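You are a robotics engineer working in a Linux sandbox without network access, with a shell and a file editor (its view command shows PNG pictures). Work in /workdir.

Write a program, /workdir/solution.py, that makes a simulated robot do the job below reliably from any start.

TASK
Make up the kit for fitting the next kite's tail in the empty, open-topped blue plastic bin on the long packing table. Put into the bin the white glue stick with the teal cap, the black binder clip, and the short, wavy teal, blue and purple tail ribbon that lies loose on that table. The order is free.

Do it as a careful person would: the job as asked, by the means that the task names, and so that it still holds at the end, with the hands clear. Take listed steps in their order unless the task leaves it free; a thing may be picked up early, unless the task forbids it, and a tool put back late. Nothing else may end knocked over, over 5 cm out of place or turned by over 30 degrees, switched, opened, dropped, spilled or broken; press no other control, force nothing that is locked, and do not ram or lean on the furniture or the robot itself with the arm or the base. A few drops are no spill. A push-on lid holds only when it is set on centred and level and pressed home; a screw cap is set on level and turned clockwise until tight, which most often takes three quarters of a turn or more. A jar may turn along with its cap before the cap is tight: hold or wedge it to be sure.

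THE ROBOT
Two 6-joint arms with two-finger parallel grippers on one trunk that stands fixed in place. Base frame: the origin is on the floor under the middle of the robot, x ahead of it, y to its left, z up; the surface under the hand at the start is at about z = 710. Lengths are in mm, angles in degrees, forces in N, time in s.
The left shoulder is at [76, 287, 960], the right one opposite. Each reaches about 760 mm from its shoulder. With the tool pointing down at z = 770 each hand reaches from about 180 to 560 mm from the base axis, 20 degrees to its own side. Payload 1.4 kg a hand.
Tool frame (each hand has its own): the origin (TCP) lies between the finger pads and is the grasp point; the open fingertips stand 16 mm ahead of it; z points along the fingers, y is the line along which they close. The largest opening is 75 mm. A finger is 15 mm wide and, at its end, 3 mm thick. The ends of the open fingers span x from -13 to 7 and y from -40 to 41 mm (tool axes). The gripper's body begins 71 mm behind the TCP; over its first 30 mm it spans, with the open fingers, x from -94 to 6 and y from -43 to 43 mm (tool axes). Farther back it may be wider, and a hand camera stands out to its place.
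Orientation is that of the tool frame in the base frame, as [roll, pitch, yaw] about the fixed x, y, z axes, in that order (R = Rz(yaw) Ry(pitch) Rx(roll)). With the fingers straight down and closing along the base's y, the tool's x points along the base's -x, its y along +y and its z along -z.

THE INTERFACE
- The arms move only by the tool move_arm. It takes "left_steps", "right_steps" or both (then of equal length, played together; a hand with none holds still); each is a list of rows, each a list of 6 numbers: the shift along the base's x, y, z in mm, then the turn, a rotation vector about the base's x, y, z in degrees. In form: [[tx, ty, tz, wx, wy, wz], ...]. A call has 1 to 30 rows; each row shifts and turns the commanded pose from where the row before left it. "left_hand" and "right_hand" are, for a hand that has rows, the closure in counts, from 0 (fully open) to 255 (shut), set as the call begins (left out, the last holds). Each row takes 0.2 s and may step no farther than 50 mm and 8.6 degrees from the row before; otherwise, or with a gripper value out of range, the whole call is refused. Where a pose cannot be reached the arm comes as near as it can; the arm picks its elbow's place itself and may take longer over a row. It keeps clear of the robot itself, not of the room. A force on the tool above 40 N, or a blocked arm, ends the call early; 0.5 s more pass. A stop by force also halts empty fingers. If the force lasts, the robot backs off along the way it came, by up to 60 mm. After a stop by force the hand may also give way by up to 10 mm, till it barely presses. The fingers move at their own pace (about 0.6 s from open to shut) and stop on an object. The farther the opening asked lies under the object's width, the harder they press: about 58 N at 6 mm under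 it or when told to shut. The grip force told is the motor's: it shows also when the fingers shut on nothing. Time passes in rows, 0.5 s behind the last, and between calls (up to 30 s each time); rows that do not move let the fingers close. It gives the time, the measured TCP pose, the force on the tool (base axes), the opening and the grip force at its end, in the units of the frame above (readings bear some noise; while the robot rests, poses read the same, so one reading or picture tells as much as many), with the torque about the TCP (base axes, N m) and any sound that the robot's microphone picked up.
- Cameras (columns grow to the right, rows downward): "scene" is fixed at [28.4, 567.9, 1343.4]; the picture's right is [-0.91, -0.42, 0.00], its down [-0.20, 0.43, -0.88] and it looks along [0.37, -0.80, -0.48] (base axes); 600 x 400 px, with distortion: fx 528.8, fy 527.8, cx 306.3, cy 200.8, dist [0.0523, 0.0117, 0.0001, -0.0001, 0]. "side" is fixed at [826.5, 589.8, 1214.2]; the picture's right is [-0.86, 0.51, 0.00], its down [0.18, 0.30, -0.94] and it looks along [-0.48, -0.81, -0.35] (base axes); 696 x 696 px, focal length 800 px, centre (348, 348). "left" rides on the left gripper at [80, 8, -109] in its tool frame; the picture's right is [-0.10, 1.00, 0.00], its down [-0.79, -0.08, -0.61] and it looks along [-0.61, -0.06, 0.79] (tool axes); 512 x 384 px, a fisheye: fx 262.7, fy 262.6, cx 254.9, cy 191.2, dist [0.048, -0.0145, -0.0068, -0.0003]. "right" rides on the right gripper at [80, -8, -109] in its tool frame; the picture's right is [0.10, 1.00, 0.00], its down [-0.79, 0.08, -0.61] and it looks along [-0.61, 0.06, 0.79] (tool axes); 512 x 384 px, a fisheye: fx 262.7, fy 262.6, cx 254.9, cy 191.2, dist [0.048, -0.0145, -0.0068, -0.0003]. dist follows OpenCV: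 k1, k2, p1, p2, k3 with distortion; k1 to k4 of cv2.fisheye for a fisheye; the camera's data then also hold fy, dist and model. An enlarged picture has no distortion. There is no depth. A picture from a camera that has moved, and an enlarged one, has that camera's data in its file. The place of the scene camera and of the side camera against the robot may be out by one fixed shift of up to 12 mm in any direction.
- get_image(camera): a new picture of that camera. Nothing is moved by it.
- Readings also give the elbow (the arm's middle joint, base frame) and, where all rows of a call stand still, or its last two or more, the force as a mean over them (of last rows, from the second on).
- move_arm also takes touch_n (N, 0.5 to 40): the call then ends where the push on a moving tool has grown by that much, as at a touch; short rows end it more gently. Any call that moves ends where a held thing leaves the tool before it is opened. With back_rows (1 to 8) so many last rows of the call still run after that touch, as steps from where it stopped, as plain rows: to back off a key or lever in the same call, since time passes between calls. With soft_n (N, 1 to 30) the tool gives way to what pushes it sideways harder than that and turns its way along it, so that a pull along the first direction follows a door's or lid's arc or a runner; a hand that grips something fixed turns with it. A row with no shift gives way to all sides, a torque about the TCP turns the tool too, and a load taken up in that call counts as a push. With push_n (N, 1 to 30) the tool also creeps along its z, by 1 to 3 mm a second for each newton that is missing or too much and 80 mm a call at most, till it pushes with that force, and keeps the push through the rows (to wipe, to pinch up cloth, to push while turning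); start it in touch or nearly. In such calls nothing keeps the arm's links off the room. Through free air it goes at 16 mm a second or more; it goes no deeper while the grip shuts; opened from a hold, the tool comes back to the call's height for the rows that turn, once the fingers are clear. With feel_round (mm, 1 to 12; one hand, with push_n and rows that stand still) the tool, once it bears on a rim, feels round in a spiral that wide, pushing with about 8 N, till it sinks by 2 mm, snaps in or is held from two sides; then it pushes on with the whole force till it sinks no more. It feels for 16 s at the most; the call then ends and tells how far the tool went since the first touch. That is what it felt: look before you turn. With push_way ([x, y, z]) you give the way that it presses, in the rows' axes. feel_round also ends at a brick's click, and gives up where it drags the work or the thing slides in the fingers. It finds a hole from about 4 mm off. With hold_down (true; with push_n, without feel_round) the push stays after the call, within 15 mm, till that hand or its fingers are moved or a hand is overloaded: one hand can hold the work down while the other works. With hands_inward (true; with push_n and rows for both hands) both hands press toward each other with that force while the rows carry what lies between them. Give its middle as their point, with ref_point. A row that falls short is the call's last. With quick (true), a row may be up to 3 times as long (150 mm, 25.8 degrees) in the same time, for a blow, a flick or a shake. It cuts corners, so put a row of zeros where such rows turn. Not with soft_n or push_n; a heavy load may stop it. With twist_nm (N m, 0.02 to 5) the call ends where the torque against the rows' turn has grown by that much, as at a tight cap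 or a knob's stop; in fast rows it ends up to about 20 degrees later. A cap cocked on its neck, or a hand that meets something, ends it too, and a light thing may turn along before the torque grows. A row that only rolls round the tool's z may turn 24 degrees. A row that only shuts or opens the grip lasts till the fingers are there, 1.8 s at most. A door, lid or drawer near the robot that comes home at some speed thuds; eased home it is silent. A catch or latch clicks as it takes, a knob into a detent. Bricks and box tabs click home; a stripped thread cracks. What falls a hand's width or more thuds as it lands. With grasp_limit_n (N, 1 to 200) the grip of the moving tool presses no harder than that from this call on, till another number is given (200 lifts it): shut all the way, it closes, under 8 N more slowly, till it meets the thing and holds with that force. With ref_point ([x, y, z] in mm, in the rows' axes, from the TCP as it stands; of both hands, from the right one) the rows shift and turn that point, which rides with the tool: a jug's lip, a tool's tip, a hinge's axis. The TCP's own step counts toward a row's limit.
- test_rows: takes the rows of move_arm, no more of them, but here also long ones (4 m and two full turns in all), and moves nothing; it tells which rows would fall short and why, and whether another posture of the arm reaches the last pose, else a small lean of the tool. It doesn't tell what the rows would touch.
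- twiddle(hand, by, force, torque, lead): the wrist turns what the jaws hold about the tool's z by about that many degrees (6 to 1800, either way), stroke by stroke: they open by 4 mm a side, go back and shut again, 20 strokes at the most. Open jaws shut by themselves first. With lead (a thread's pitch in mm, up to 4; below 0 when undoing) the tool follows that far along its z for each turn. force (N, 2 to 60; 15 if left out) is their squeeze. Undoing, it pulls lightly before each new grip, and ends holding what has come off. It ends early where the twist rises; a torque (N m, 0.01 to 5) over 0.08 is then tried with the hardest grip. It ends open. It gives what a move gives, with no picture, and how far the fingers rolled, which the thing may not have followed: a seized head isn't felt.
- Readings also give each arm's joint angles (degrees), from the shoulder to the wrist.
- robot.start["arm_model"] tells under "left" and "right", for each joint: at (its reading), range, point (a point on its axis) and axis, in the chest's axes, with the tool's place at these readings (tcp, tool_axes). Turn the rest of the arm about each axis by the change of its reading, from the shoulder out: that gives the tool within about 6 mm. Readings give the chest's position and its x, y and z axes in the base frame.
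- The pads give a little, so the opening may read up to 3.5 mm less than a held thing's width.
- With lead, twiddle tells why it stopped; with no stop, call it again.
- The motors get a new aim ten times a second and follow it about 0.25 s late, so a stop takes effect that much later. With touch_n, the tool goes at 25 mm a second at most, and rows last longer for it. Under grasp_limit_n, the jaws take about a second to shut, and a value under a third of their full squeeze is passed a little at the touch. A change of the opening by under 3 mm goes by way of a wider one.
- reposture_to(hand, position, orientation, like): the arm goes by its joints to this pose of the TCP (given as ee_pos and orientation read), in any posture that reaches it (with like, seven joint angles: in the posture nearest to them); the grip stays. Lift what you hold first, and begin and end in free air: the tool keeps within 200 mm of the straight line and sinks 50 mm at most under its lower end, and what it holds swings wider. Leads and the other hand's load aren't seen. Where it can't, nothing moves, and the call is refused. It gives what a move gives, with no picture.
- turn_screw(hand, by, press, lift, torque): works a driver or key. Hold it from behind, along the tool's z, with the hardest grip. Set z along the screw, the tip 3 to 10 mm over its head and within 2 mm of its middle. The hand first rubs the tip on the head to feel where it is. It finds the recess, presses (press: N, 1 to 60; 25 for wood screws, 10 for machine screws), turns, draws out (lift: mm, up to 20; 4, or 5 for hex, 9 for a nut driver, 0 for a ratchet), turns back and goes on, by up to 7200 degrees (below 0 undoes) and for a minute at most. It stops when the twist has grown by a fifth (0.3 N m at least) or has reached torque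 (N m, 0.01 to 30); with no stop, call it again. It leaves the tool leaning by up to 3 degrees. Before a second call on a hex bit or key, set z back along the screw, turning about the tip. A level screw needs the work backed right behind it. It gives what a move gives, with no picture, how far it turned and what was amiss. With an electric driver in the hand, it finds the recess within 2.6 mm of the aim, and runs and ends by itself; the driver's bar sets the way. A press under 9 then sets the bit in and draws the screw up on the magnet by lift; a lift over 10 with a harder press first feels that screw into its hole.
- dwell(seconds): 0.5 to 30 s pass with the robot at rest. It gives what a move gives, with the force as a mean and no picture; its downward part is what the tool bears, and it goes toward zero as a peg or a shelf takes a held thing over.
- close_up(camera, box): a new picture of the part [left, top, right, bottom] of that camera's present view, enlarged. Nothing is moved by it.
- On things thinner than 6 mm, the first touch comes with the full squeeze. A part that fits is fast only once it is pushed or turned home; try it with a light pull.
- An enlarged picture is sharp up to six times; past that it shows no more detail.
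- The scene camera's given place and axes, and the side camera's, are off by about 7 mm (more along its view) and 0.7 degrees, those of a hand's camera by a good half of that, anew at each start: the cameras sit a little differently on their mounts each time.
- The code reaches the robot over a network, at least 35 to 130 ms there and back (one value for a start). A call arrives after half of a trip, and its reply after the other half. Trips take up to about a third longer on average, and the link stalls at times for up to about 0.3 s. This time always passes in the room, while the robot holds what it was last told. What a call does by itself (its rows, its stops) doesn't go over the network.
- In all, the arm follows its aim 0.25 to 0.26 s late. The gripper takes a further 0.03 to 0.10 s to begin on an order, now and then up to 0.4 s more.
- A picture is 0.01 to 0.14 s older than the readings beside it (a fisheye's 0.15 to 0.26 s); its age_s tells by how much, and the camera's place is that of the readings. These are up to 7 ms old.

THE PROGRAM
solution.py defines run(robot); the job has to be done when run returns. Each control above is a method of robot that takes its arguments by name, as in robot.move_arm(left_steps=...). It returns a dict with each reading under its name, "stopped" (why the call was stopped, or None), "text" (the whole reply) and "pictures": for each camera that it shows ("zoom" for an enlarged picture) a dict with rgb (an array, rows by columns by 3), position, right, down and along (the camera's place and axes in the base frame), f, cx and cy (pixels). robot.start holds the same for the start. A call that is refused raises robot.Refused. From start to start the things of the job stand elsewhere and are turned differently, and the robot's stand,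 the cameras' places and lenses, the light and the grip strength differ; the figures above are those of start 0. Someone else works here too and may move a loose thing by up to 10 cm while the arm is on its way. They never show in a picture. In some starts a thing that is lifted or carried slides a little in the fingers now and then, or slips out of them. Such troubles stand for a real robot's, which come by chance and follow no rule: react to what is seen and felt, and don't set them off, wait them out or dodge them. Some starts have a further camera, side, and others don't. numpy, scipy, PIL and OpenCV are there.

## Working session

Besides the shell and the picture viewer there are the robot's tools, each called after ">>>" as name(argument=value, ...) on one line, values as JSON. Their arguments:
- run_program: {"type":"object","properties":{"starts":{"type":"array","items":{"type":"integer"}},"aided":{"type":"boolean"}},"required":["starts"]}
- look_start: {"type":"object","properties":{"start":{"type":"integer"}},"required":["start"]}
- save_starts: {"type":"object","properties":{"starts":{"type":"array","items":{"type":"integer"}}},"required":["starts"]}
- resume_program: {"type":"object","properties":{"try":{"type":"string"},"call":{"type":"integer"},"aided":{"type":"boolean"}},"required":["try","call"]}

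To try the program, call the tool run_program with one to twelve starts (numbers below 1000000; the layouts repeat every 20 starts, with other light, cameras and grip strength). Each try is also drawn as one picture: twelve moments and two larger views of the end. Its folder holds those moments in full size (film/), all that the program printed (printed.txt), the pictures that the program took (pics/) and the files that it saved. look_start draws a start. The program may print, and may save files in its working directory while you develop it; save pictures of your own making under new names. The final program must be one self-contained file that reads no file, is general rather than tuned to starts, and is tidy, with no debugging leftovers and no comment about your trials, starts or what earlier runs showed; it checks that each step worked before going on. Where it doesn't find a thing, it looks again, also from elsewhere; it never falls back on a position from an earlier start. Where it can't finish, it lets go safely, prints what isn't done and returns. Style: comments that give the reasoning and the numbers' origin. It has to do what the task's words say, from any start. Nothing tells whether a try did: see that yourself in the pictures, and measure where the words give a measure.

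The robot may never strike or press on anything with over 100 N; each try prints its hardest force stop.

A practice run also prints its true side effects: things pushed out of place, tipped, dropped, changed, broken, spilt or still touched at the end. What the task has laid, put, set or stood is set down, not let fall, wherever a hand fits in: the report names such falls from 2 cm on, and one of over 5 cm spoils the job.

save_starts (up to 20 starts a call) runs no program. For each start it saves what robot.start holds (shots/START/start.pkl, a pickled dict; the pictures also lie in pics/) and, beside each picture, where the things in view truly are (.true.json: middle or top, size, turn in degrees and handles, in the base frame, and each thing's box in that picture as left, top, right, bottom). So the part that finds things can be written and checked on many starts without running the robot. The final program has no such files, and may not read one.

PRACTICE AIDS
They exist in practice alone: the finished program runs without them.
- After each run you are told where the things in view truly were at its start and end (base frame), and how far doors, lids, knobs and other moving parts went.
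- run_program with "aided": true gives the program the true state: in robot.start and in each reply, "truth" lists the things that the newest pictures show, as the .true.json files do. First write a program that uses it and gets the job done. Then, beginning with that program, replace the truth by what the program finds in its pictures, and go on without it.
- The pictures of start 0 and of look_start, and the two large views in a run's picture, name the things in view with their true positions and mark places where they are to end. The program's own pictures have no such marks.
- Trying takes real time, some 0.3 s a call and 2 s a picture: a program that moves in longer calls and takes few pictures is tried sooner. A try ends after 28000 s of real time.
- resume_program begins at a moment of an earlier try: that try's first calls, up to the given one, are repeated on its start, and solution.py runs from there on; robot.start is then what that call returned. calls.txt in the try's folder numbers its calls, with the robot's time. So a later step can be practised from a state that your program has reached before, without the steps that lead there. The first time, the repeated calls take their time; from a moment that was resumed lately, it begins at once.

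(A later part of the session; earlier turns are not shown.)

```bash
cd /workdir; ls; cat kin.py; cat exp.py; cat solution.py
```

```text
__pycache__
binwire.py
camlib.py
exp.py
feas.py
feas2.py
fitmodel.py
geo.py
kin.py
mont.py
pics
runs
sfm.py
shots
solution.py
start0
summ.py
tile.py
view
import numpy as np
from scipy.spatial.transform import Rotation as Rot
def rotv(v): return Rot.from_rotvec(np.radians(v)).as_matrix()
def rpy(o): return Rot.from_euler('xyz',o,degrees=True).as_matrix()
DOWN=np.diag([-1.,1,-1])
def ori(yaw=0,pitch=0,roll=0):
    """yaw about vertical; pitch>0 fingers point away from camera side; roll about tool x"""
    return rotv([0,0,yaw])@rotv([0,-pitch,0])@rotv([roll,0,0])@DOWN
class Arm:
    def __init__(s,start,hand):
        m=start['arm_model'][hand]; s.hand=hand
        s.idx=[i for i,a in enumerate(m['axis']) if np.linalg.norm(a)>0.5]
        C=np.array(start['chest axes']).T; c=np.array(start['chest position'])
        s.at=np.array(m['at'])[s.idx]; s.rng=np.array(m['range'])[s.idx]
        s.pt=np.array(m['point'])[s.idx]@C.T+c
        s.ax=np.array(m['axis'])[s.idx]@C.T; s.ax/=np.linalg.norm(s.ax,axis=1)[:,None]
        s.p0=C@np.array(m['tcp'])+c; s.R0=C@np.array(m['tool_axes']).T
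        u,_,v=np.linalg.svd(s.R0); s.R0=u@v
        p,R,P,A=s.fk([0,0,90,90,90,0],True)
        s.sg=np.sign([A[0][2],A[1][1],A[2][1],A[3][1],A[4][0],A[5][2]])
        s.base=P[0][:2]; s.sh=np.array([P[1][0]-P[0][0],P[1][2]])
        s.l1=np.linalg.norm((P[2]-P[1])[[0,2]]); v=(P[3]-P[2])[[0,2]]; s.l2=np.linalg.norm(v); s.a2=np.degrees(np.arctan2(v[0],v[1]))
        W=np.array([P[5][0],P[5][1],P[4][2]]); s.l3=P[3][2]-W[2]; s.w=R.T@(p-W)
    def fk(s,q,full=False):
        R=np.eye(3); t=np.zeros(3); P=[];A=[]
        for i in range(6):
            P.append(R@s.pt[i]+t); A.append(R@s.ax[i])
            Ri=rotv(s.ax[i]*(q[i]-s.at[i]))
            t=R@(s.pt[i]-Ri@s.pt[i])+t; R=R@Ri
        if full: return R@s.p0+t,R@s.R0,np.array(P),np.array(A)
        return R@s.p0+t,R@s.R0
    def ik(s,p,R):
        p=np.asarray(p,float); W=p-R@s.w
        d=W[...,:2]-s.base; az=np.arctan2(d[...,1],d[...,0]); r=np.hypot(d[...,0],d[...,1])
        c,sn=np.cos(az),np.sin(az)
        def inplane(v): return v[...,0]*c+v[...,1]*sn, -v[...,0]*sn+v[...,1]*c, v[...,2]+0*c
        zr,zt,zz=inplane(R[...,2]); xr,xt,xz=inplane(R[...,0])
        phi=np.arctan2(zr,-zz)      # lean outward from straight down
        side=np.arcsin(np.clip(zt,-1,1))
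        # wrist frame without roll
        ar,azz=np.cos(phi),np.sin(phi)
        b=(-np.sin(side)*np.sin(phi),np.cos(side),np.sin(side)*np.cos(phi))
        roll=np.arctan2(-(xr*b[0]+xt*b[1]+xz*b[2]),-(xr*ar+xz*azz))
        u=r-s.l3*np.sin(phi)-s.sh[0]; v=W[...,2]+s.l3*np.cos(phi)-s.sh[1]
        D=np.hypot(u,v); k=(D*D-s.l1**2-s.l2**2)/(2*s.l1*s.l2); e=np.arccos(np.clip(k,-1,1))
        q2=np.degrees(np.arctan2(u,v)-np.arctan2(s.l2*np.sin(e),s.l1+s.l2*np.cos(e)))
        q3=np.degrees(e)-s.a2+90
        q4=180-np.degrees(phi)-q2-q3
        q=np.stack([s.sg[0]*np.degrees(az),q2,q3,q4,90+s.sg[4]*np.degrees(side),s.sg[5]*np.degrees(roll)],-1)
        m=np.minimum(q-s.rng[:,0],s.rng[:,1]-q).min(-1)
        m=np.minimum(m,np.where(k<1,np.degrees(e)-10,-(D-s.l1-s.l2)-10))
        return q,m
import numpy as np, pickle, time
from kin import *
class X:
    def __init__(s,robot):
        s.r=robot; st=robot.start; s.last=st
        if 'arm_model' not in st: st=dict(pickle.load(open('/workdir/shots/0/start.pkl','rb')))
        s.arm={h:Arm(st,h) for h in('left','right')}
        s.cmd={h:[np.array(robot.start[h+'_ee_pos']),rpy(robot.start[h+'_orientation'])] for h in s.arm}
        s.log=[('start',robot.start)]
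    def pose(s,h): return np.array(s.last[h+'_ee_pos']),rpy(s.last[h+'_orientation'])
    def show(s,h,tag=''):
        r=s.last; p,R=s.pose(h)
        print(tag,h,'t',r['t'],'pos',p,'err',(p-s.cmd[h][0]).round(1),Rot.from_matrix(R@s.cmd[h][1].T).as_rotvec(degrees=True).round(1),'F',r[h+'_contact_force'],r.get(h+'_mean force'),'gap',r[h+'_finger_gap'],r[h+'_grasp_force'],'stop',r['stopped'],[l for l in r['text'].split('\n') if not l.startswith(('left_','right_','t:','chest')) and 'joints allow' not in l])
    def send(s,h,poses,hold=2,tag='',**kw):
        rows=[]; p0,R0=s.cmd[h]
        for p,R in poses:
            rows.append(list(map(float,np.r_[p-p0,Rot.from_matrix(R@R0.T).as_rotvec(degrees=True)]))); p0,R0=p,R
        rows+=[[0]*6]*hold
        while rows:
            s.last=s.r.move_arm(**{h+'_steps':rows[:30]},**kw); rows=rows[30:]
        s.cmd[h]=[p0,R0]; s.log.append(('go',h,p0,R0,s.last)); s.show(h,tag); return s.last
    def line(s,h,p,R=None,step=25,**kw):
        p0,R0=s.cmd[h]; R=R0 if R is None else R; p=np.array(p,float); w=Rot.from_matrix(R@R0.T).as_rotvec(degrees=True)
        n=int(max(1,np.ceil(np.linalg.norm(p-p0)/step),np.ceil(np.linalg.norm(w)/7)))
        return s.send(h,[(p0+(p-p0)*k/n,rotv(w*k/n)@R0) for k in range(1,n+1)],**kw)
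    def go(s,h,p,R,**kw):
        a=s.arm[h]; q1,m=a.ik(p,R)
        if m<0: print('UNREACHABLE',h,p,q1.round(0),m); return None
        q0,_=a.ik(*s.cmd[h]); n=1
        while True:
            P=[a.fk(q0+(q1-q0)*k/n) for k in range(n+1)]
            if all(np.linalg.norm(P[k+1][0]-P[k][0])<35 and np.linalg.norm(Rot.from_matrix(P[k+1][1]@P[k][1].T).as_rotvec(degrees=True))<7.5 for k in range(n)): break
            n+=1
        return s.send(h,P[1:-1]+[(np.array(p,float),R)],**kw)
    def img(s,c):
        r=s.r.get_image(camera=c); s.log.append(('img',c,s.last,r)); return r['pictures'][c]
    def zoom(s,c,b):
        r=s.r.close_up(camera=c,box=[int(round(v)) for v in b]); s.log.append(('zoom',c,s.last,r)); return r['pictures']['zoom']
    def save(s): pickle.dump(s.log,open('log.pkl','wb'))
CAL0={'left':np.array([0.1,1.1,-1.3,3.3,2.3,0.1,5.5,-4.5,0.2]),'right':np.array([0.4,0.2,-0.4,-0.3,1.3,-0.6,-2.8,0.2,-0.2])}
def tocmd(x,h,p,R):
    a=x.arm[h]; q,m=a.ik(np.array(p,float)-CAL0[h][6:],R); return a.fk(q-CAL0[h][:6])
def counts(gap): return int(round(255*(1-gap/75)))
def peek(x,p,rad=110,cam='side'):
    from camlib import proj
    c=x.log[0][1]['pictures'][cam]; H,W=c['rgb'].shape[:2]; p=np.array(p,float); u=proj(c,p); r=rad*c['f']/np.linalg.norm(p-c['position'])
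    u=np.clip(u,r,[W-r,H-r]); x.zoom(cam,[u[0]-r,u[1]-r,u[0]+r,u[1]+r]); tr(x.log[-1][-1])
def tr(r):
    for t in r.get('truth',[]):
        if t['name'] in('curled ribbon','glue stick','binder clip','bin marked TAILS'): print('      ',{k:v for k,v in t.items() if k not in('size','handles')})
import sys; sys.path.insert(0,'/workdir')
from exp import *
X.show=lambda *a,**k:None
SURVEY=[((300,-130,960),0,0,0),((330,-50,900),-45,0,0),((380,-20,930),0,10,0),((450,-10,930),25,20,0),((530,-20,910),90,0,-30),((380,-30,900),90,0,-10)]
def run(robot):
    x=X(robot)
    x.go('left',[280,330,980],DOWN)
    for h,sg in (('right',1),('left',-1)):
        for p,yaw,pit,roll in SURVEY:
            p=np.array(p)*[1,sg,1]
            if x.go(h,p,ori(sg*yaw,pit,sg*roll)) is not None: x.img(h)
        x.go(h,[280,-330*sg,980],DOWN)
    x.save()
```

```bash
cd /workdir; cat camlib.py; cat geo.py; cat sfm.py; cat fitmodel.py; cat tile.py
```

```text
import numpy as np, cv2
from scipy.spatial.transform import Rotation as Rot
from scipy.optimize import least_squares
def rotv(v): return Rot.from_rotvec(np.radians(v)).as_matrix()
def rpy(o): return Rot.from_euler('xyz',o,degrees=True).as_matrix()
def camR(c):
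    R=np.array([c['right'],c['down'],c['along']],float).T
    u,s,v=np.linalg.svd(R); return u@v
def proj(c,P,pos=None,R=None):
    pos=np.array(c['position']) if pos is None else pos; R=camR(c) if R is None else R
    X=(np.asarray(P,float)-pos)@R
    m=c.get('model'); fy=c.get('fy',c['f'])
    if m=='fisheye':
        r=np.hypot(X[...,0],X[...,1])+1e-9; th=np.arctan2(r,X[...,2]); k=c['dist']
        td=th*(1+k[0]*th**2+k[1]*th**4+k[2]*th**6+k[3]*th**8); x=X[...,0]/r*td; y=X[...,1]/r*td
    else:
        x=X[...,0]/X[...,2]; y=X[...,1]/X[...,2]
        if m=='radial':
            k=c['dist']; r2=x*x+y*y; g=1+k[0]*r2+k[1]*r2*r2+k[4]*r2**3
            x,y=x*g+2*k[2]*x*y+k[3]*(r2+2*x*x), y*g+k[2]*(r2+2*y*y)+2*k[3]*x*y
    return np.stack([c['f']*x+c['cx'],fy*y+c['cy']],-1)
def corners(t):
    s=np.array(t['size'])/2; C=np.array([[a,b,c] for a in(-1,1) for b in(-1,1) for c in(-1,1)])*s
    return C@rotv([0,0,t['yaw']]).T+t['centre']
def boxfit(c,things,verbose=False):
    T=[t for t in things if 'size' in t and t.get('tilt',0)<2 and t['name']!='packed kite']
    def res(x):
        R=rotv(x[3:])@camR(c); pos=c['position']+x[:3]; out=[]
        for t in T:
            u=proj(c,corners(t),pos,R); out.append(np.r_[u.min(0),u.max(0)]-t['box'])
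        return np.concatenate(out)
    r=least_squares(res,np.zeros(6),loss='soft_l1')
    if verbose: print([t['name'] for t in T],r.fun.round(1))
    return r.x,np.abs(r.fun).max(),len(T)
def rays(c,uv,R=None):
    R=camR(c) if R is None else R
    uv=np.asarray(uv,float); x=(uv[...,0]-c['cx'])/c['f']; y=(uv[...,1]-c['cy'])/c.get('fy',c['f'])
    m=c.get('model')
    if m=='fisheye':
        td=np.hypot(x,y)+1e-9; k=c['dist']; th=td.copy()
        for _ in range(8): th=td/(1+k[0]*th**2+k[1]*th**4+k[2]*th**6+k[3]*th**8)
        d=np.stack([np.sin(th)*x/td,np.sin(th)*y/td,np.cos(th)],-1)
    else:
        if m=='radial':
            k=c['dist']; x0,y0=x,y
            for _ in range(6):
                r2=x*x+y*y; g=1+k[0]*r2+k[1]*r2*r2; x,y=x0/g,y0/g
        d=np.stack([x,y,np.ones_like(x)],-1); d/=np.linalg.norm(d,axis=-1,keepdims=True)
    return d@R.T
def onplane(c,uv,z,pos=None,R=None):
    pos=np.array(c['position']) if pos is None else pos; d=rays(c,uv,R)
    return pos+d*((z-pos[2])/d[...,2])[...,None]
def ortho(c,z=710,x=(150,900),y=(-500,600),res=1.0,pos=None,R=None,img=None):
    X,Y=np.meshgrid(np.arange(x[1],x[0],-res),np.arange(y[1],y[0],-res),indexing='ij')
    P=np.stack([X,Y,np.full_like(X,z)],-1); u=proj(c,P,pos,R).astype(np.float32)
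    pos=np.array(c['position']) if pos is None else pos; R=camR(c) if R is None else R
    bad=((P-pos)@R[:,2])<0.25*np.linalg.norm(P-pos,axis=-1); u[bad]=-10
    return cv2.remap(c['rgb'] if img is None else img,u[...,0],u[...,1],cv2.INTER_LINEAR),P
import numpy as np
from kin import *
def chain(pts,step=9,close=False):
    pts=np.array(pts,float)
    if close: pts=np.vstack([pts,pts[:1]])
    return np.vstack([np.linspace(a,b,int(np.linalg.norm(b-a)/step)+1,endpoint=False) for a,b in zip(pts,pts[1:])]+[pts[-1:]])
def hand_points(gap,side):
    P=[]
    for s in(-1,1):
        o=gap/2
        prof=[(-7,3,16),(-32,9,-11),(-58,19,-39),(-76,24,-51),(-94,25,-57),(-94,25,-71),(6,25,-71),(6,25,-52),(6,9,-11),(6,3,16)]
        P.append(chain([(x,s*(o+t),z) for x,t,z in prof],close=True))
        P.append(chain([(-94,s*o,-57),(-94,s*(o+25),-57)]))
    for z in(-72,-88): P.append(chain([(-94,-44,z),(6,-44,z),(6,44,z),(-94,44,z)],close=True,step=12))
    a=np.linspace(0,2*np.pi,10,endpoint=False)
    for z in(-105,-125,-145): P.append(np.c_[-44+30*np.cos(a),30*np.sin(a),z+0*a])
    P.append(chain([(-88,-15,-110),(-88,15,-110)]))
    for y in(3,13): P.append(chain([(-15,side*y,-117),(78,side*y,-117)],step=7))
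    for y in(-3,21): P.append(chain([(74,side*y,-120),(93,side*y,-104),(109,side*y,-124),(90,side*y,-139)],close=True))
    return np.vstack(P)
WALLS=np.array([[[-116,-73,0],[116,-68,125]],[[-116,68,0],[116,73,125]],[[-116,-73,0],[-110,73,125]],[[-116,-73,100],[-104,73,118]],[[110,-73,0],[117,73,70]],[[112,-73,0],[117,-62,125]],[[112,62,0],[117,73,125]]],float)
def bin_dist(Q):
    d=np.full(Q.shape[:-1],1e9,np.float32)
    for lo,hi in WALLS:
        e=np.maximum(np.maximum(lo-Q,Q-hi),0); d=np.minimum(d,np.sqrt((e*e).sum(-1)))
    return d
import pickle,sys,numpy as np,cv2
from camlib import *
from scipy.sparse import lil_matrix
np.set_printoptions(precision=1,suppress=True,linewidth=200)
L=pickle.load(open(sys.argv[1]+'/log.pkl','rb'))
V=[(h,L[0][1],L[0][1]['pictures'][h]) for h in('left','right')]+[(e[1],e[2],e[3]['pictures'][e[1]]) for e in L if e[0]=='img' and e[1] in('left','right')]
masks={}
for h in('left','right'):
    S=np.array([v[2]['rgb'].max(2) for v in V if v[0]==h])
    m=(np.percentile(S,85,axis=0)>95).astype(np.uint8); m[270:,90:430]=0
    masks[h]=cv2.erode(m,np.ones((7,7)))
sift=cv2.SIFT_create(contrastThreshold=0.008,edgeThreshold=15); F=[]
for h,r,c in V:
    o,P=ortho(c); m,_=ortho(c,img=masks[h]); m=cv2.erode(m,np.ones((9,9)))
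    m[np.linalg.norm(P-c['position'],axis=-1)>750]=0
    k,d=sift.detectAndCompute(cv2.cvtColor(o,cv2.COLOR_RGB2GRAY),m)
    pt=np.array([p.pt for p in k]); W=np.c_[900-pt[:,1],600-pt[:,0],np.full(len(pt),710)]
    d=np.sqrt(d/d.sum(1,keepdims=True))
    F.append((W,proj(c,W),d))
pairs=[]
for i in range(len(V)):
    for j in range(i):
        D=2-2*F[i][2]@F[j][2].T; D[np.linalg.norm(F[i][0][:,None]-F[j][0][None],axis=-1)>90]=4
        b=D.argmin(1); s=np.sort(D,1); ok=(s[:,0]<0.6*s[:,1])&(D.argmin(0)[b]==np.arange(len(b)))&(s[:,0]<0.3)
        a=np.nonzero(ok)[0]
        if len(a)<12: continue
        H,inl=cv2.findHomography(F[i][0][a,:2],F[j][0][b[a],:2],cv2.RANSAC,2.0)
        if H is None or inl.sum()<10: continue
        a=a[inl[:,0]>0]; w=F[i][0][a]; flat=((w[:,1]>150)&(w[:,0]>230))|(w[:,1]<-470)|((w[:,1]>-110)&(w[:,0]<460)&(w[:,0]>350)); pairs.append((i,j,rays(V[i][2],F[i][1][a],np.eye(3)),rays(V[j][2],F[j][1][b[a]],np.eye(3)),flat))
print(len(pairs),sum(len(p[2]) for p in pairs),[sum(len(p[2]) for p in pairs if k in p[:2]) for k in range(len(V))])
R0=[camR(v[2]) for v in V]; p0=[np.array(v[2]['position']) for v in V]
I=np.concatenate([np.full(len(p[2]),p[0]) for p in pairs]); J=np.concatenate([np.full(len(p[2]),p[1]) for p in pairs])
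A=np.vstack([p[2] for p in pairs]); B=np.vstack([p[3] for p in pairs]); FL=np.concatenate([p[4] for p in pairs]); print(FL.sum())
R0=np.array(R0); p0=np.array(p0)
def res(x):
    x=x.reshape(-1,6); Rs=rotv(x[:,3:])@R0; ps=p0+x[:,:3]
    da=np.einsum('nij,nj->ni',Rs[I],A); db=np.einsum('nij,nj->ni',Rs[J],B); ta=(710-ps[I,2])/da[:,2]; tb=(710-ps[J,2])/db[:,2]
    e=(ps[I]+da*ta[:,None]-ps[J]-db*tb[:,None])[:,:2]/((ta+tb)/2/262/np.abs(da[:,2]*db[:,2])**.25)[:,None]
    t=ps[J]-ps[I]; n=np.cross(t,da); n/=np.linalg.norm(n,axis=1)[:,None]; ep=(n*db).sum(1)*262/1.4
    e=np.where(FL[:,None],e,np.c_[ep,0*ep])
    return np.r_[e.ravel(),(x/[30,30,30,10,10,10]).ravel()]
x=np.zeros(6*len(V))
for fs in (10,5,2,1,1,0.5,0.5,0.5,0.5,0.5,0.5):
    f=res(x); Jm=np.array([(res(x+1e-3*e)-f)/1e-3 for e in np.eye(len(x))]).T
    w=1/np.sqrt(1+(f/fs)**2); w[-len(x):]=1
    x=x-np.linalg.lstsq(Jm*w[:,None],f*w,rcond=None)[0]
class r: fun=f[f!=0]
print('median res',np.median(np.abs(r.fun)))
x=x.reshape(-1,6)
pickle.dump([(v[0],v[1],v[2],p0[k]+x[k,:3],rotv(x[k,3:])@R0[k]) for k,v in enumerate(V)],open(sys.argv[1]+'/sfm.pkl','wb'))
for k,(h,r,c) in enumerate(V):
    d=np.array(r[h+'_ee_pos'])-p0[k]
    print(h,np.array(r[h+'_joint angles']),'cam',x[k],'tcp',x[k,:3]+rotv(x[k,3:])@d-d)
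os_=[];ms=[]
for k,(h,r,c) in enumerate(V):
    os_.append(ortho(c,pos=p0[k]+x[k,:3],R=rotv(x[k,3:])@R0[k])[0]); ms.append(ortho(c,pos=p0[k]+x[k,:3],R=rotv(x[k,3:])@R0[k],img=masks[h])[0])
A=np.array(os_,np.float32); A[np.array(ms)==0]=np.nan
cv2.imwrite('view/ortho.png',np.nan_to_num(np.nanmedian(A,0))[:,:,::-1])
import pickle,sys,numpy as np
from camlib import *
from kin import Arm
np.set_printoptions(precision=1,suppress=True,linewidth=200)
V=pickle.load(open(sys.argv[1]+'/sfm.pkl','rb')); st=pickle.load(open(sys.argv[1]+'/log.pkl','rb'))[0][1]
for h in('left','right'):
    a=Arm(st,h); W=[v for v in V if v[0]==h]
    def model(x,r,c):
        q=np.array(r[h+'_joint angles'])[a.idx]; p,R=a.fk(q); p2,R2=a.fk(q+x[:6])
        pc=R.T@(c['position']-p)+x[6:9]; Rc=rotv(x[9:12])@R.T@camR(c)
        return p2+R2@pc+x[12:15],R2@Rc
    def res(x):
        o=[]
        for _,r,c,p,R in W:
            pm,Rm=model(x,r,c); o.append(np.r_[p-pm,5*Rot.from_matrix(R@Rm.T).as_rotvec(degrees=True)])
        return np.r_[np.concatenate(o),x/np.array([2,2,2,3,3,3,4,4,4,.4,.4,.4,1,1,1])]
    r=least_squares(res,np.zeros(15),loss='soft_l1'); print(h,r.x); print(r.fun[:-15].reshape(-1,6)/[1,1,1,5,5,5])
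import sys, cv2, numpy as np
out=sys.argv[1]; cols=int(sys.argv[2]); H=int(sys.argv[3])
ims=[]
for f in sys.argv[4:]:
    im=cv2.imread(f); s=H/im.shape[0]
    im=cv2.resize(im,None,fx=s,fy=s,interpolation=cv2.INTER_AREA if s<1 else cv2.INTER_CUBIC)
    cv2.putText(im,'/'.join(f.split('/')[-3:]).replace('pics/','').replace('.png',''),(3,14),0,0.45,(0,255,255),1); ims.append(im)
W=max(i.shape[1] for i in ims)
ims=[np.pad(i,((0,H-i.shape[0]),(0,W-i.shape[1]),(0,0))) for i in ims]
while len(ims)%cols: ims.append(np.zeros_like(ims[0]))
cv2.imwrite(out,np.vstack([np.hstack(ims[i:i+cols]) for i in range(0,len(ims),cols)]))
```

>>> run_program(starts=[110,111,112,113,114,115,116,117,118,119], aided=true)

```text
start 110: the program ran to its end; ended at 37 s after 27 calls; force stops 0; side effects: none; picture: runs/007_start110/film.png
truly, at the start (base frame, mm): glue stick middle [300.0, 98.0, 758.0], turned -142.0 degrees; bin marked TAILS middle [509.0, 35.0, 772.0], turned -6.0 degrees; binder clip middle [350.0, -47.0, 718.0], turned 162.0 degrees; curled ribbon middle [372.0, 89.0, 714.0]; kite rod middle [495.0, 273.0, 711.0]; packed kite middle [595.0, -131.0, 746.0]
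truly, at the end (base frame, mm): glue stick middle [300.0, 98.0, 758.0], turned -142.0 degrees; bin marked TAILS middle [509.0, 35.0, 772.0], turned -6.0 degrees; binder clip middle [350.0, -47.0, 718.0], turned 162.0 degrees; curled ribbon middle [372.0, 89.0, 714.0]; long rainbow tail middle [446.0, 390.0, 695.0]; kite rod middle [495.0, 273.0, 711.0]; kite rod middle [447.0, 476.0, 711.0]; kite rod middle [491.0, 520.0, 711.0]; kite rod middle [503.0, -510.0, 711.0]; packed kite middle [608.0, -305.0, 746.0]; packed kite middle [594.0, -246.0, 746.0]; packed kite middle [598.0, -305.0, 722.0], turned 90.0 degrees; packed kite middle [625.0, -304.0, 738.0], turned 90.0 degrees; kite with tails middle [570.0, 478.0, 710.0]; packed kite middle [599.0, -187.0, 730.0], turned 90.0 degrees; packed kite middle [638.0, -247.0, 738.0], turned 90.0 degrees

start 111: the program ran to its end; ended at 38 s after 27 calls; force stops 0; side effects: none; picture: runs/007_start111/film.png
truly, at the start (base frame, mm): glue stick middle [309.0, 47.0, 758.0], turned 140.0 degrees; bin marked TAILS middle [555.0, -52.0, 772.0], turned 88.0 degrees; binder clip middle [375.0, -101.0, 718.0], turned 164.0 degrees; curled ribbon middle [372.0, 39.0, 714.0]; kite rod middle [495.0, 224.0, 711.0]; long rainbow tail middle [446.0, 340.0, 695.0]
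truly, at the end (base frame, mm): glue stick middle [309.0, 47.0, 758.0], turned 140.0 degrees; bin marked TAILS middle [555.0, -52.0, 772.0], turned 88.0 degrees; binder clip middle [375.0, -101.0, 718.0], turned 164.0 degrees; curled ribbon middle [372.0, 39.0, 714.0]; long rainbow tail middle [446.0, 340.0, 695.0]; kite rod middle [447.0, 426.0, 711.0]; kite rod middle [495.0, 224.0, 711.0]; kite rod middle [491.0, 471.0, 711.0]; packed kite middle [608.0, -354.0, 746.0]; packed kite middle [595.0, -296.0, 746.0]; kite with tails middle [570.0, 429.0, 710.0]; packed kite middle [599.0, -354.0, 722.0], turned 90.0 degrees; packed kite middle [599.0, -237.0, 730.0], turned 90.0 degrees; kite rod middle [503.0, -560.0, 711.0]; packed kite middle [625.0, -354.0, 738.0], turned 90.0 degrees; packed kite middle [634.0, -237.0, 746.0]

start 112: the program ran to its end; ended at 38 s after 27 calls; force stops 0; side effects: none; picture: runs/007_start112/film.png
truly, at the start (base frame, mm): glue stick middle [301.0, 9.0, 758.0], turned 77.0 degrees; bin marked TAILS middle [604.0, -15.0, 773.0], turned 93.0 degrees; binder clip middle [430.0, -107.0, 718.0], turned 135.0 degrees; curled ribbon middle [422.0, 39.0, 714.0]; kite rod middle [545.0, 224.0, 711.0]
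truly, at the end (base frame, mm): glue stick middle [301.0, 9.0, 758.0], turned 77.0 degrees; bin marked TAILS middle [604.0, -15.0, 773.0], turned 93.0 degrees; binder clip middle [430.0, -107.0, 718.0], turned 135.0 degrees; curled ribbon middle [422.0, 39.0, 714.0]; long rainbow tail middle [496.0, 340.0, 695.0]; kite rod middle [497.0, 426.0, 711.0]; kite rod middle [545.0, 224.0, 711.0]; kite rod middle [541.0, 471.0, 711.0]; crumpled tissue middle [388.0, 662.0, 717.0]; packed kite middle [658.0, -354.0, 746.0]; packed kite middle [645.0, -296.0, 746.0]; kite with tails middle [620.0, 429.0, 710.0]; kite rod middle [553.0, -560.0, 711.0]; packed kite middle [649.0, -354.0, 722.0], turned 90.0 degrees

start 113: the program ran to its end; ended at 37 s after 27 calls; force stops 0; side effects: none; picture: runs/007_start113/film.png
truly, at the start (base frame, mm): glue stick middle [384.0, 49.0, 758.0], turned -104.0 degrees; bin marked TAILS middle [650.0, -9.0, 773.0], turned 104.0 degrees; binder clip middle [379.0, -25.0, 718.0], turned 9.0 degrees; curled ribbon middle [472.0, 39.0, 714.0]; kite rod middle [595.0, 224.0, 711.0]
truly, at the end (base frame, mm): glue stick middle [384.0, 49.0, 758.0], turned -104.0 degrees; bin marked TAILS middle [650.0, -9.0, 773.0], turned 104.0 degrees; binder clip middle [379.0, -25.0, 718.0], turned 9.0 degrees; curled ribbon middle [472.0, 39.0, 714.0]; long rainbow tail middle [546.0, 340.0, 695.0]; kite rod middle [547.0, 426.0, 711.0]; kite rod middle [595.0, 224.0, 711.0]; kite rod middle [591.0, 471.0, 711.0]

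start 114: the program ran to its end; ended at 39 s after 27 calls; force stops 0; side effects: none; picture: runs/007_start114/film.png
truly, at the start (base frame, mm): glue stick middle [282.0, 50.0, 758.0], turned 93.0 degrees; bin marked TAILS middle [554.0, -15.0, 773.0], turned 93.0 degrees; binder clip middle [252.0, -104.0, 718.0], turned 94.0 degrees; curled ribbon middle [372.0, 39.0, 714.0]; kite rod middle [495.0, 224.0, 711.0]
truly, at the end (base frame, mm): glue stick middle [282.0, 50.0, 758.0], turned 93.0 degrees; bin marked TAILS middle [554.0, -15.0, 773.0], turned 93.0 degrees; binder clip middle [252.0, -104.0, 718.0], turned 94.0 degrees; curled ribbon middle [372.0, 39.0, 714.0]; long rainbow tail middle [446.0, 340.0, 695.0]; kite rod middle [447.0, 426.0, 711.0]; kite rod middle [495.0, 224.0, 711.0]; kite rod middle [491.0, 471.0, 711.0]; packed kite middle [608.0, -354.0, 746.0]; packed kite middle [595.0, -296.0, 746.0]; kite with tails middle [570.0, 429.0, 710.0]; packed kite middle [599.0, -354.0, 722.0], turned 90.0 degrees; kite rod middle [503.0, -560.0, 711.0]; packed kite middle [599.0, -237.0, 730.0], turned 90.0 degrees; packed kite middle [625.0, -354.0, 738.0], turned 90.0 degrees; packed kite middle [634.0, -237.0, 746.0]

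start 115: the program ran to its end; ended at 39 s after 27 calls; force stops 0; side effects: none; picture: runs/007_start115/film.png
truly, at the start (base frame, mm): glue stick middle [406.0, -47.0, 758.0], turned 149.0 degrees; bin marked TAILS middle [654.0, -65.0, 773.0], turned 93.0 degrees; binder clip middle [485.0, -123.0, 718.0], turned 85.0 degrees; curled ribbon middle [472.0, -11.0, 714.0]
truly, at the end (base frame, mm): glue stick middle [406.0, -47.0, 758.0], turned 149.0 degrees; bin marked TAILS middle [654.0, -65.0, 773.0], turned 93.0 degrees; binder clip middle [485.0, -123.0, 718.0], turned 85.0 degrees; curled ribbon middle [472.0, -11.0, 714.0]; kite rod middle [547.0, 376.0, 711.0]; long rainbow tail middle [546.0, 290.0, 695.0]; crumpled tissue middle [438.0, 612.0, 717.0]; kite rod middle [591.0, 421.0, 711.0]; kite rod middle [595.0, 174.0, 711.0]

start 116: the program ran to its end; ended at 39 s after 27 calls; force stops 0; side effects: none; picture: runs/007_start116/film.png
truly, at the start (base frame, mm): glue stick middle [318.0, -14.0, 758.0], turned 123.0 degrees; bin marked TAILS middle [542.0, -37.0, 773.0], turned -84.0 degrees; binder clip middle [265.0, -123.0, 718.0], turned -7.0 degrees; curled ribbon middle [372.0, -11.0, 714.0]; kite rod middle [495.0, 174.0, 711.0]; long rainbow tail middle [446.0, 290.0, 695.0]; packed kite middle [595.0, -231.0, 746.0]; packed kite middle [599.0, -229.0, 730.0], turned 90.0 degrees; packed kite middle [592.0, -230.0, 722.0], turned 90.0 degrees; packed kite middle [604.0, -229.0, 714.0], turned 90.0 degrees; packed kite middle [599.0, -287.0, 730.0], turned 90.0 degrees
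truly, at the end (base frame, mm): glue stick middle [318.0, -14.0, 758.0], turned 123.0 degrees; bin marked TAILS middle [542.0, -37.0, 773.0], turned -84.0 degrees; binder clip middle [265.0, -123.0, 718.0], turned -7.0 degrees; curled ribbon middle [372.0, -11.0, 714.0]; kite rod middle [447.0, 376.0, 711.0]; long rainbow tail middle [446.0, 290.0, 695.0]; kite rod middle [491.0, 421.0, 711.0]; kite rod middle [495.0, 174.0, 711.0]; crumpled tissue middle [338.0, 612.0, 717.0]; kite with tails middle [570.0, 379.0, 710.0]; packed kite middle [595.0, -346.0, 746.0]; packed kite middle [608.0, -404.0, 746.0]; packed kite middle [599.0, -287.0, 730.0], turned 90.0 degrees; packed kite middle [595.0, -231.0, 746.0]; packed kite middle [592.0, -230.0, 722.0], turned 90.0 degrees; packed kite middle [599.0, -404.0, 722.0], turned 90.0 degrees

start 117: the program ran to its end; ended at 39 s after 27 calls; force stops 0; side effects: none; picture: runs/007_start117/film.png
truly, at the start (base frame, mm): glue stick middle [359.0, 35.0, 758.0], turned -140.0 degrees; bin marked TAILS middle [654.0, -66.0, 773.0], turned 93.0 degrees; binder clip middle [452.0, -132.0, 718.0], turned -177.0 degrees; curled ribbon middle [472.0, -11.0, 714.0]
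truly, at the end (base frame, mm): glue stick middle [359.0, 35.0, 758.0], turned -140.0 degrees; bin marked TAILS middle [654.0, -66.0, 773.0], turned 93.0 degrees; binder clip middle [452.0, -132.0, 718.0], turned -177.0 degrees; curled ribbon middle [472.0, -11.0, 714.0]; kite rod middle [547.0, 376.0, 711.0]; long rainbow tail middle [546.0, 290.0, 695.0]; crumpled tissue middle [439.0, 612.0, 717.0]; kite rod middle [591.0, 420.0, 711.0]; kite rod middle [595.0, 173.0, 711.0]

start 118: the program ran to its end; ended at 38 s after 27 calls; force stops 0; side effects: none; picture: runs/007_start118/film.png
truly, at the start (base frame, mm): glue stick middle [300.0, 32.0, 758.0], turned -160.0 degrees; bin marked TAILS middle [606.0, 0.0, 772.0], turned 92.0 degrees; binder clip middle [353.0, 38.0, 718.0], turned -16.0 degrees; curled ribbon middle [422.0, 89.0, 714.0]; kite rod middle [545.0, 273.0, 711.0]
truly, at the end (base frame, mm): glue stick middle [300.0, 32.0, 758.0], turned -160.0 degrees; bin marked TAILS middle [606.0, 0.0, 772.0], turned 92.0 degrees; binder clip middle [353.0, 38.0, 718.0], turned -16.0 degrees; curled ribbon middle [422.0, 89.0, 714.0]; long rainbow tail middle [496.0, 390.0, 695.0]; kite rod middle [497.0, 476.0, 711.0]; kite rod middle [545.0, 273.0, 711.0]; kite rod middle [541.0, 520.0, 711.0]; kite rod middle [553.0, -510.0, 711.0]; packed kite middle [658.0, -305.0, 746.0]; packed kite middle [644.0, -246.0, 746.0]; packed kite middle [648.0, -305.0, 722.0], turned 90.0 degrees

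start 119: the program ran to its end; ended at 40 s after 27 calls; force stops 0; side effects: none; picture: runs/007_start119/film.png
truly, at the start (base frame, mm): glue stick middle [292.0, 96.0, 758.0], turned 105.0 degrees; bin marked TAILS middle [604.0, 34.0, 773.0], turned 93.0 degrees; binder clip middle [387.0, -34.0, 718.0], turned 96.0 degrees; curled ribbon middle [422.0, 89.0, 714.0]; packed kite middle [658.0, -305.0, 746.0]; packed kite middle [644.0, -246.0, 746.0]; packed kite middle [648.0, -305.0, 722.0], turned 90.0 degrees; kite rod middle [553.0, -510.0, 711.0]; packed kite middle [675.0, -304.0, 738.0], turned 90.0 degrees; packed kite middle [649.0, -187.0, 730.0], turned 90.0 degrees; packed kite middle [664.0, -303.0, 714.0], turned 90.0 degrees; packed kite middle [688.0, -247.0, 738.0], turned 90.0 degrees; packed kite middle [684.0, -187.0, 746.0]; packed kite middle [696.0, -304.0, 730.0], turned 90.0 degrees; packed kite middle [679.0, -188.0, 738.0], turned 90.0 degrees; packed kite middle [645.0, -131.0, 746.0]
truly, at the end (base frame, mm): glue stick middle [292.0, 96.0, 758.0], turned 105.0 degrees; bin marked TAILS middle [604.0, 34.0, 773.0], turned 93.0 degrees; binder clip middle [387.0, -34.0, 718.0], turned 96.0 degrees; curled ribbon middle [422.0, 89.0, 714.0]; long rainbow tail middle [496.0, 390.0, 695.0]; kite rod middle [497.0, 476.0, 711.0]; kite rod middle [545.0, 273.0, 711.0]; kite rod middle [541.0, 520.0, 711.0]; kite rod middle [553.0, -510.0, 711.0]; packed kite middle [658.0, -305.0, 746.0]; packed kite middle [644.0, -246.0, 746.0]; packed kite middle [648.0, -305.0, 722.0], turned 90.0 degrees
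```

View /workdir/start0/pics/000_side.png

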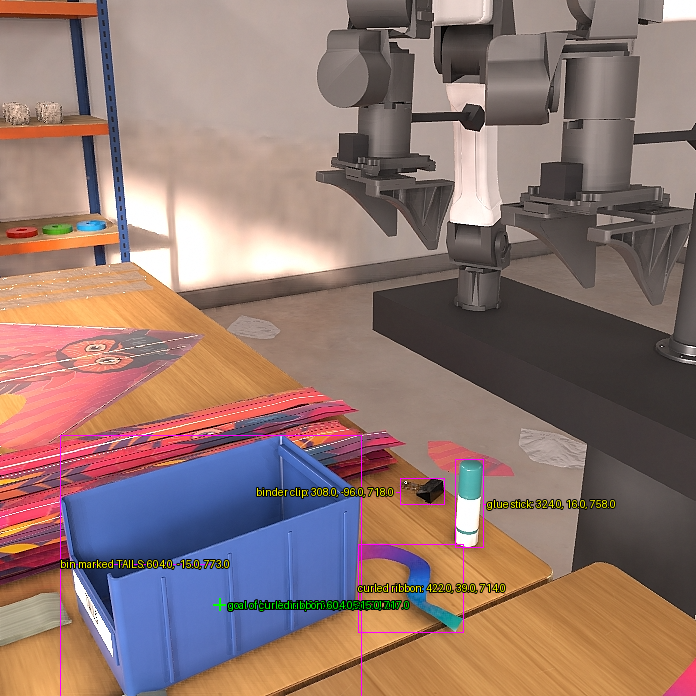

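```bash
cd /workdir; ls runs/007_start114/pics | head -40; python tile.py view/a.png 4 300 $(ls runs/007_start114/pics/*_right.png) $(ls runs/007_start114/pics/*_left.png)
```

```text
000_left.json
000_left.png
000_right.json
000_right.png
000_scene.json
000_scene.png
000_side.json
000_side.png
003_right.json
003_right.png
006_right.json
006_right.png
008_right.json
008_right.png
010_right.json
010_right.png
013_right.json
013_right.png
015_right.json
015_right.png
019_left.json
019_left.png
021_left.json
021_left.png
024_left.json
024_left.png
026_left.json
026_left.png
029_left.json
029_left.png
031_left.json
031_left.png
```

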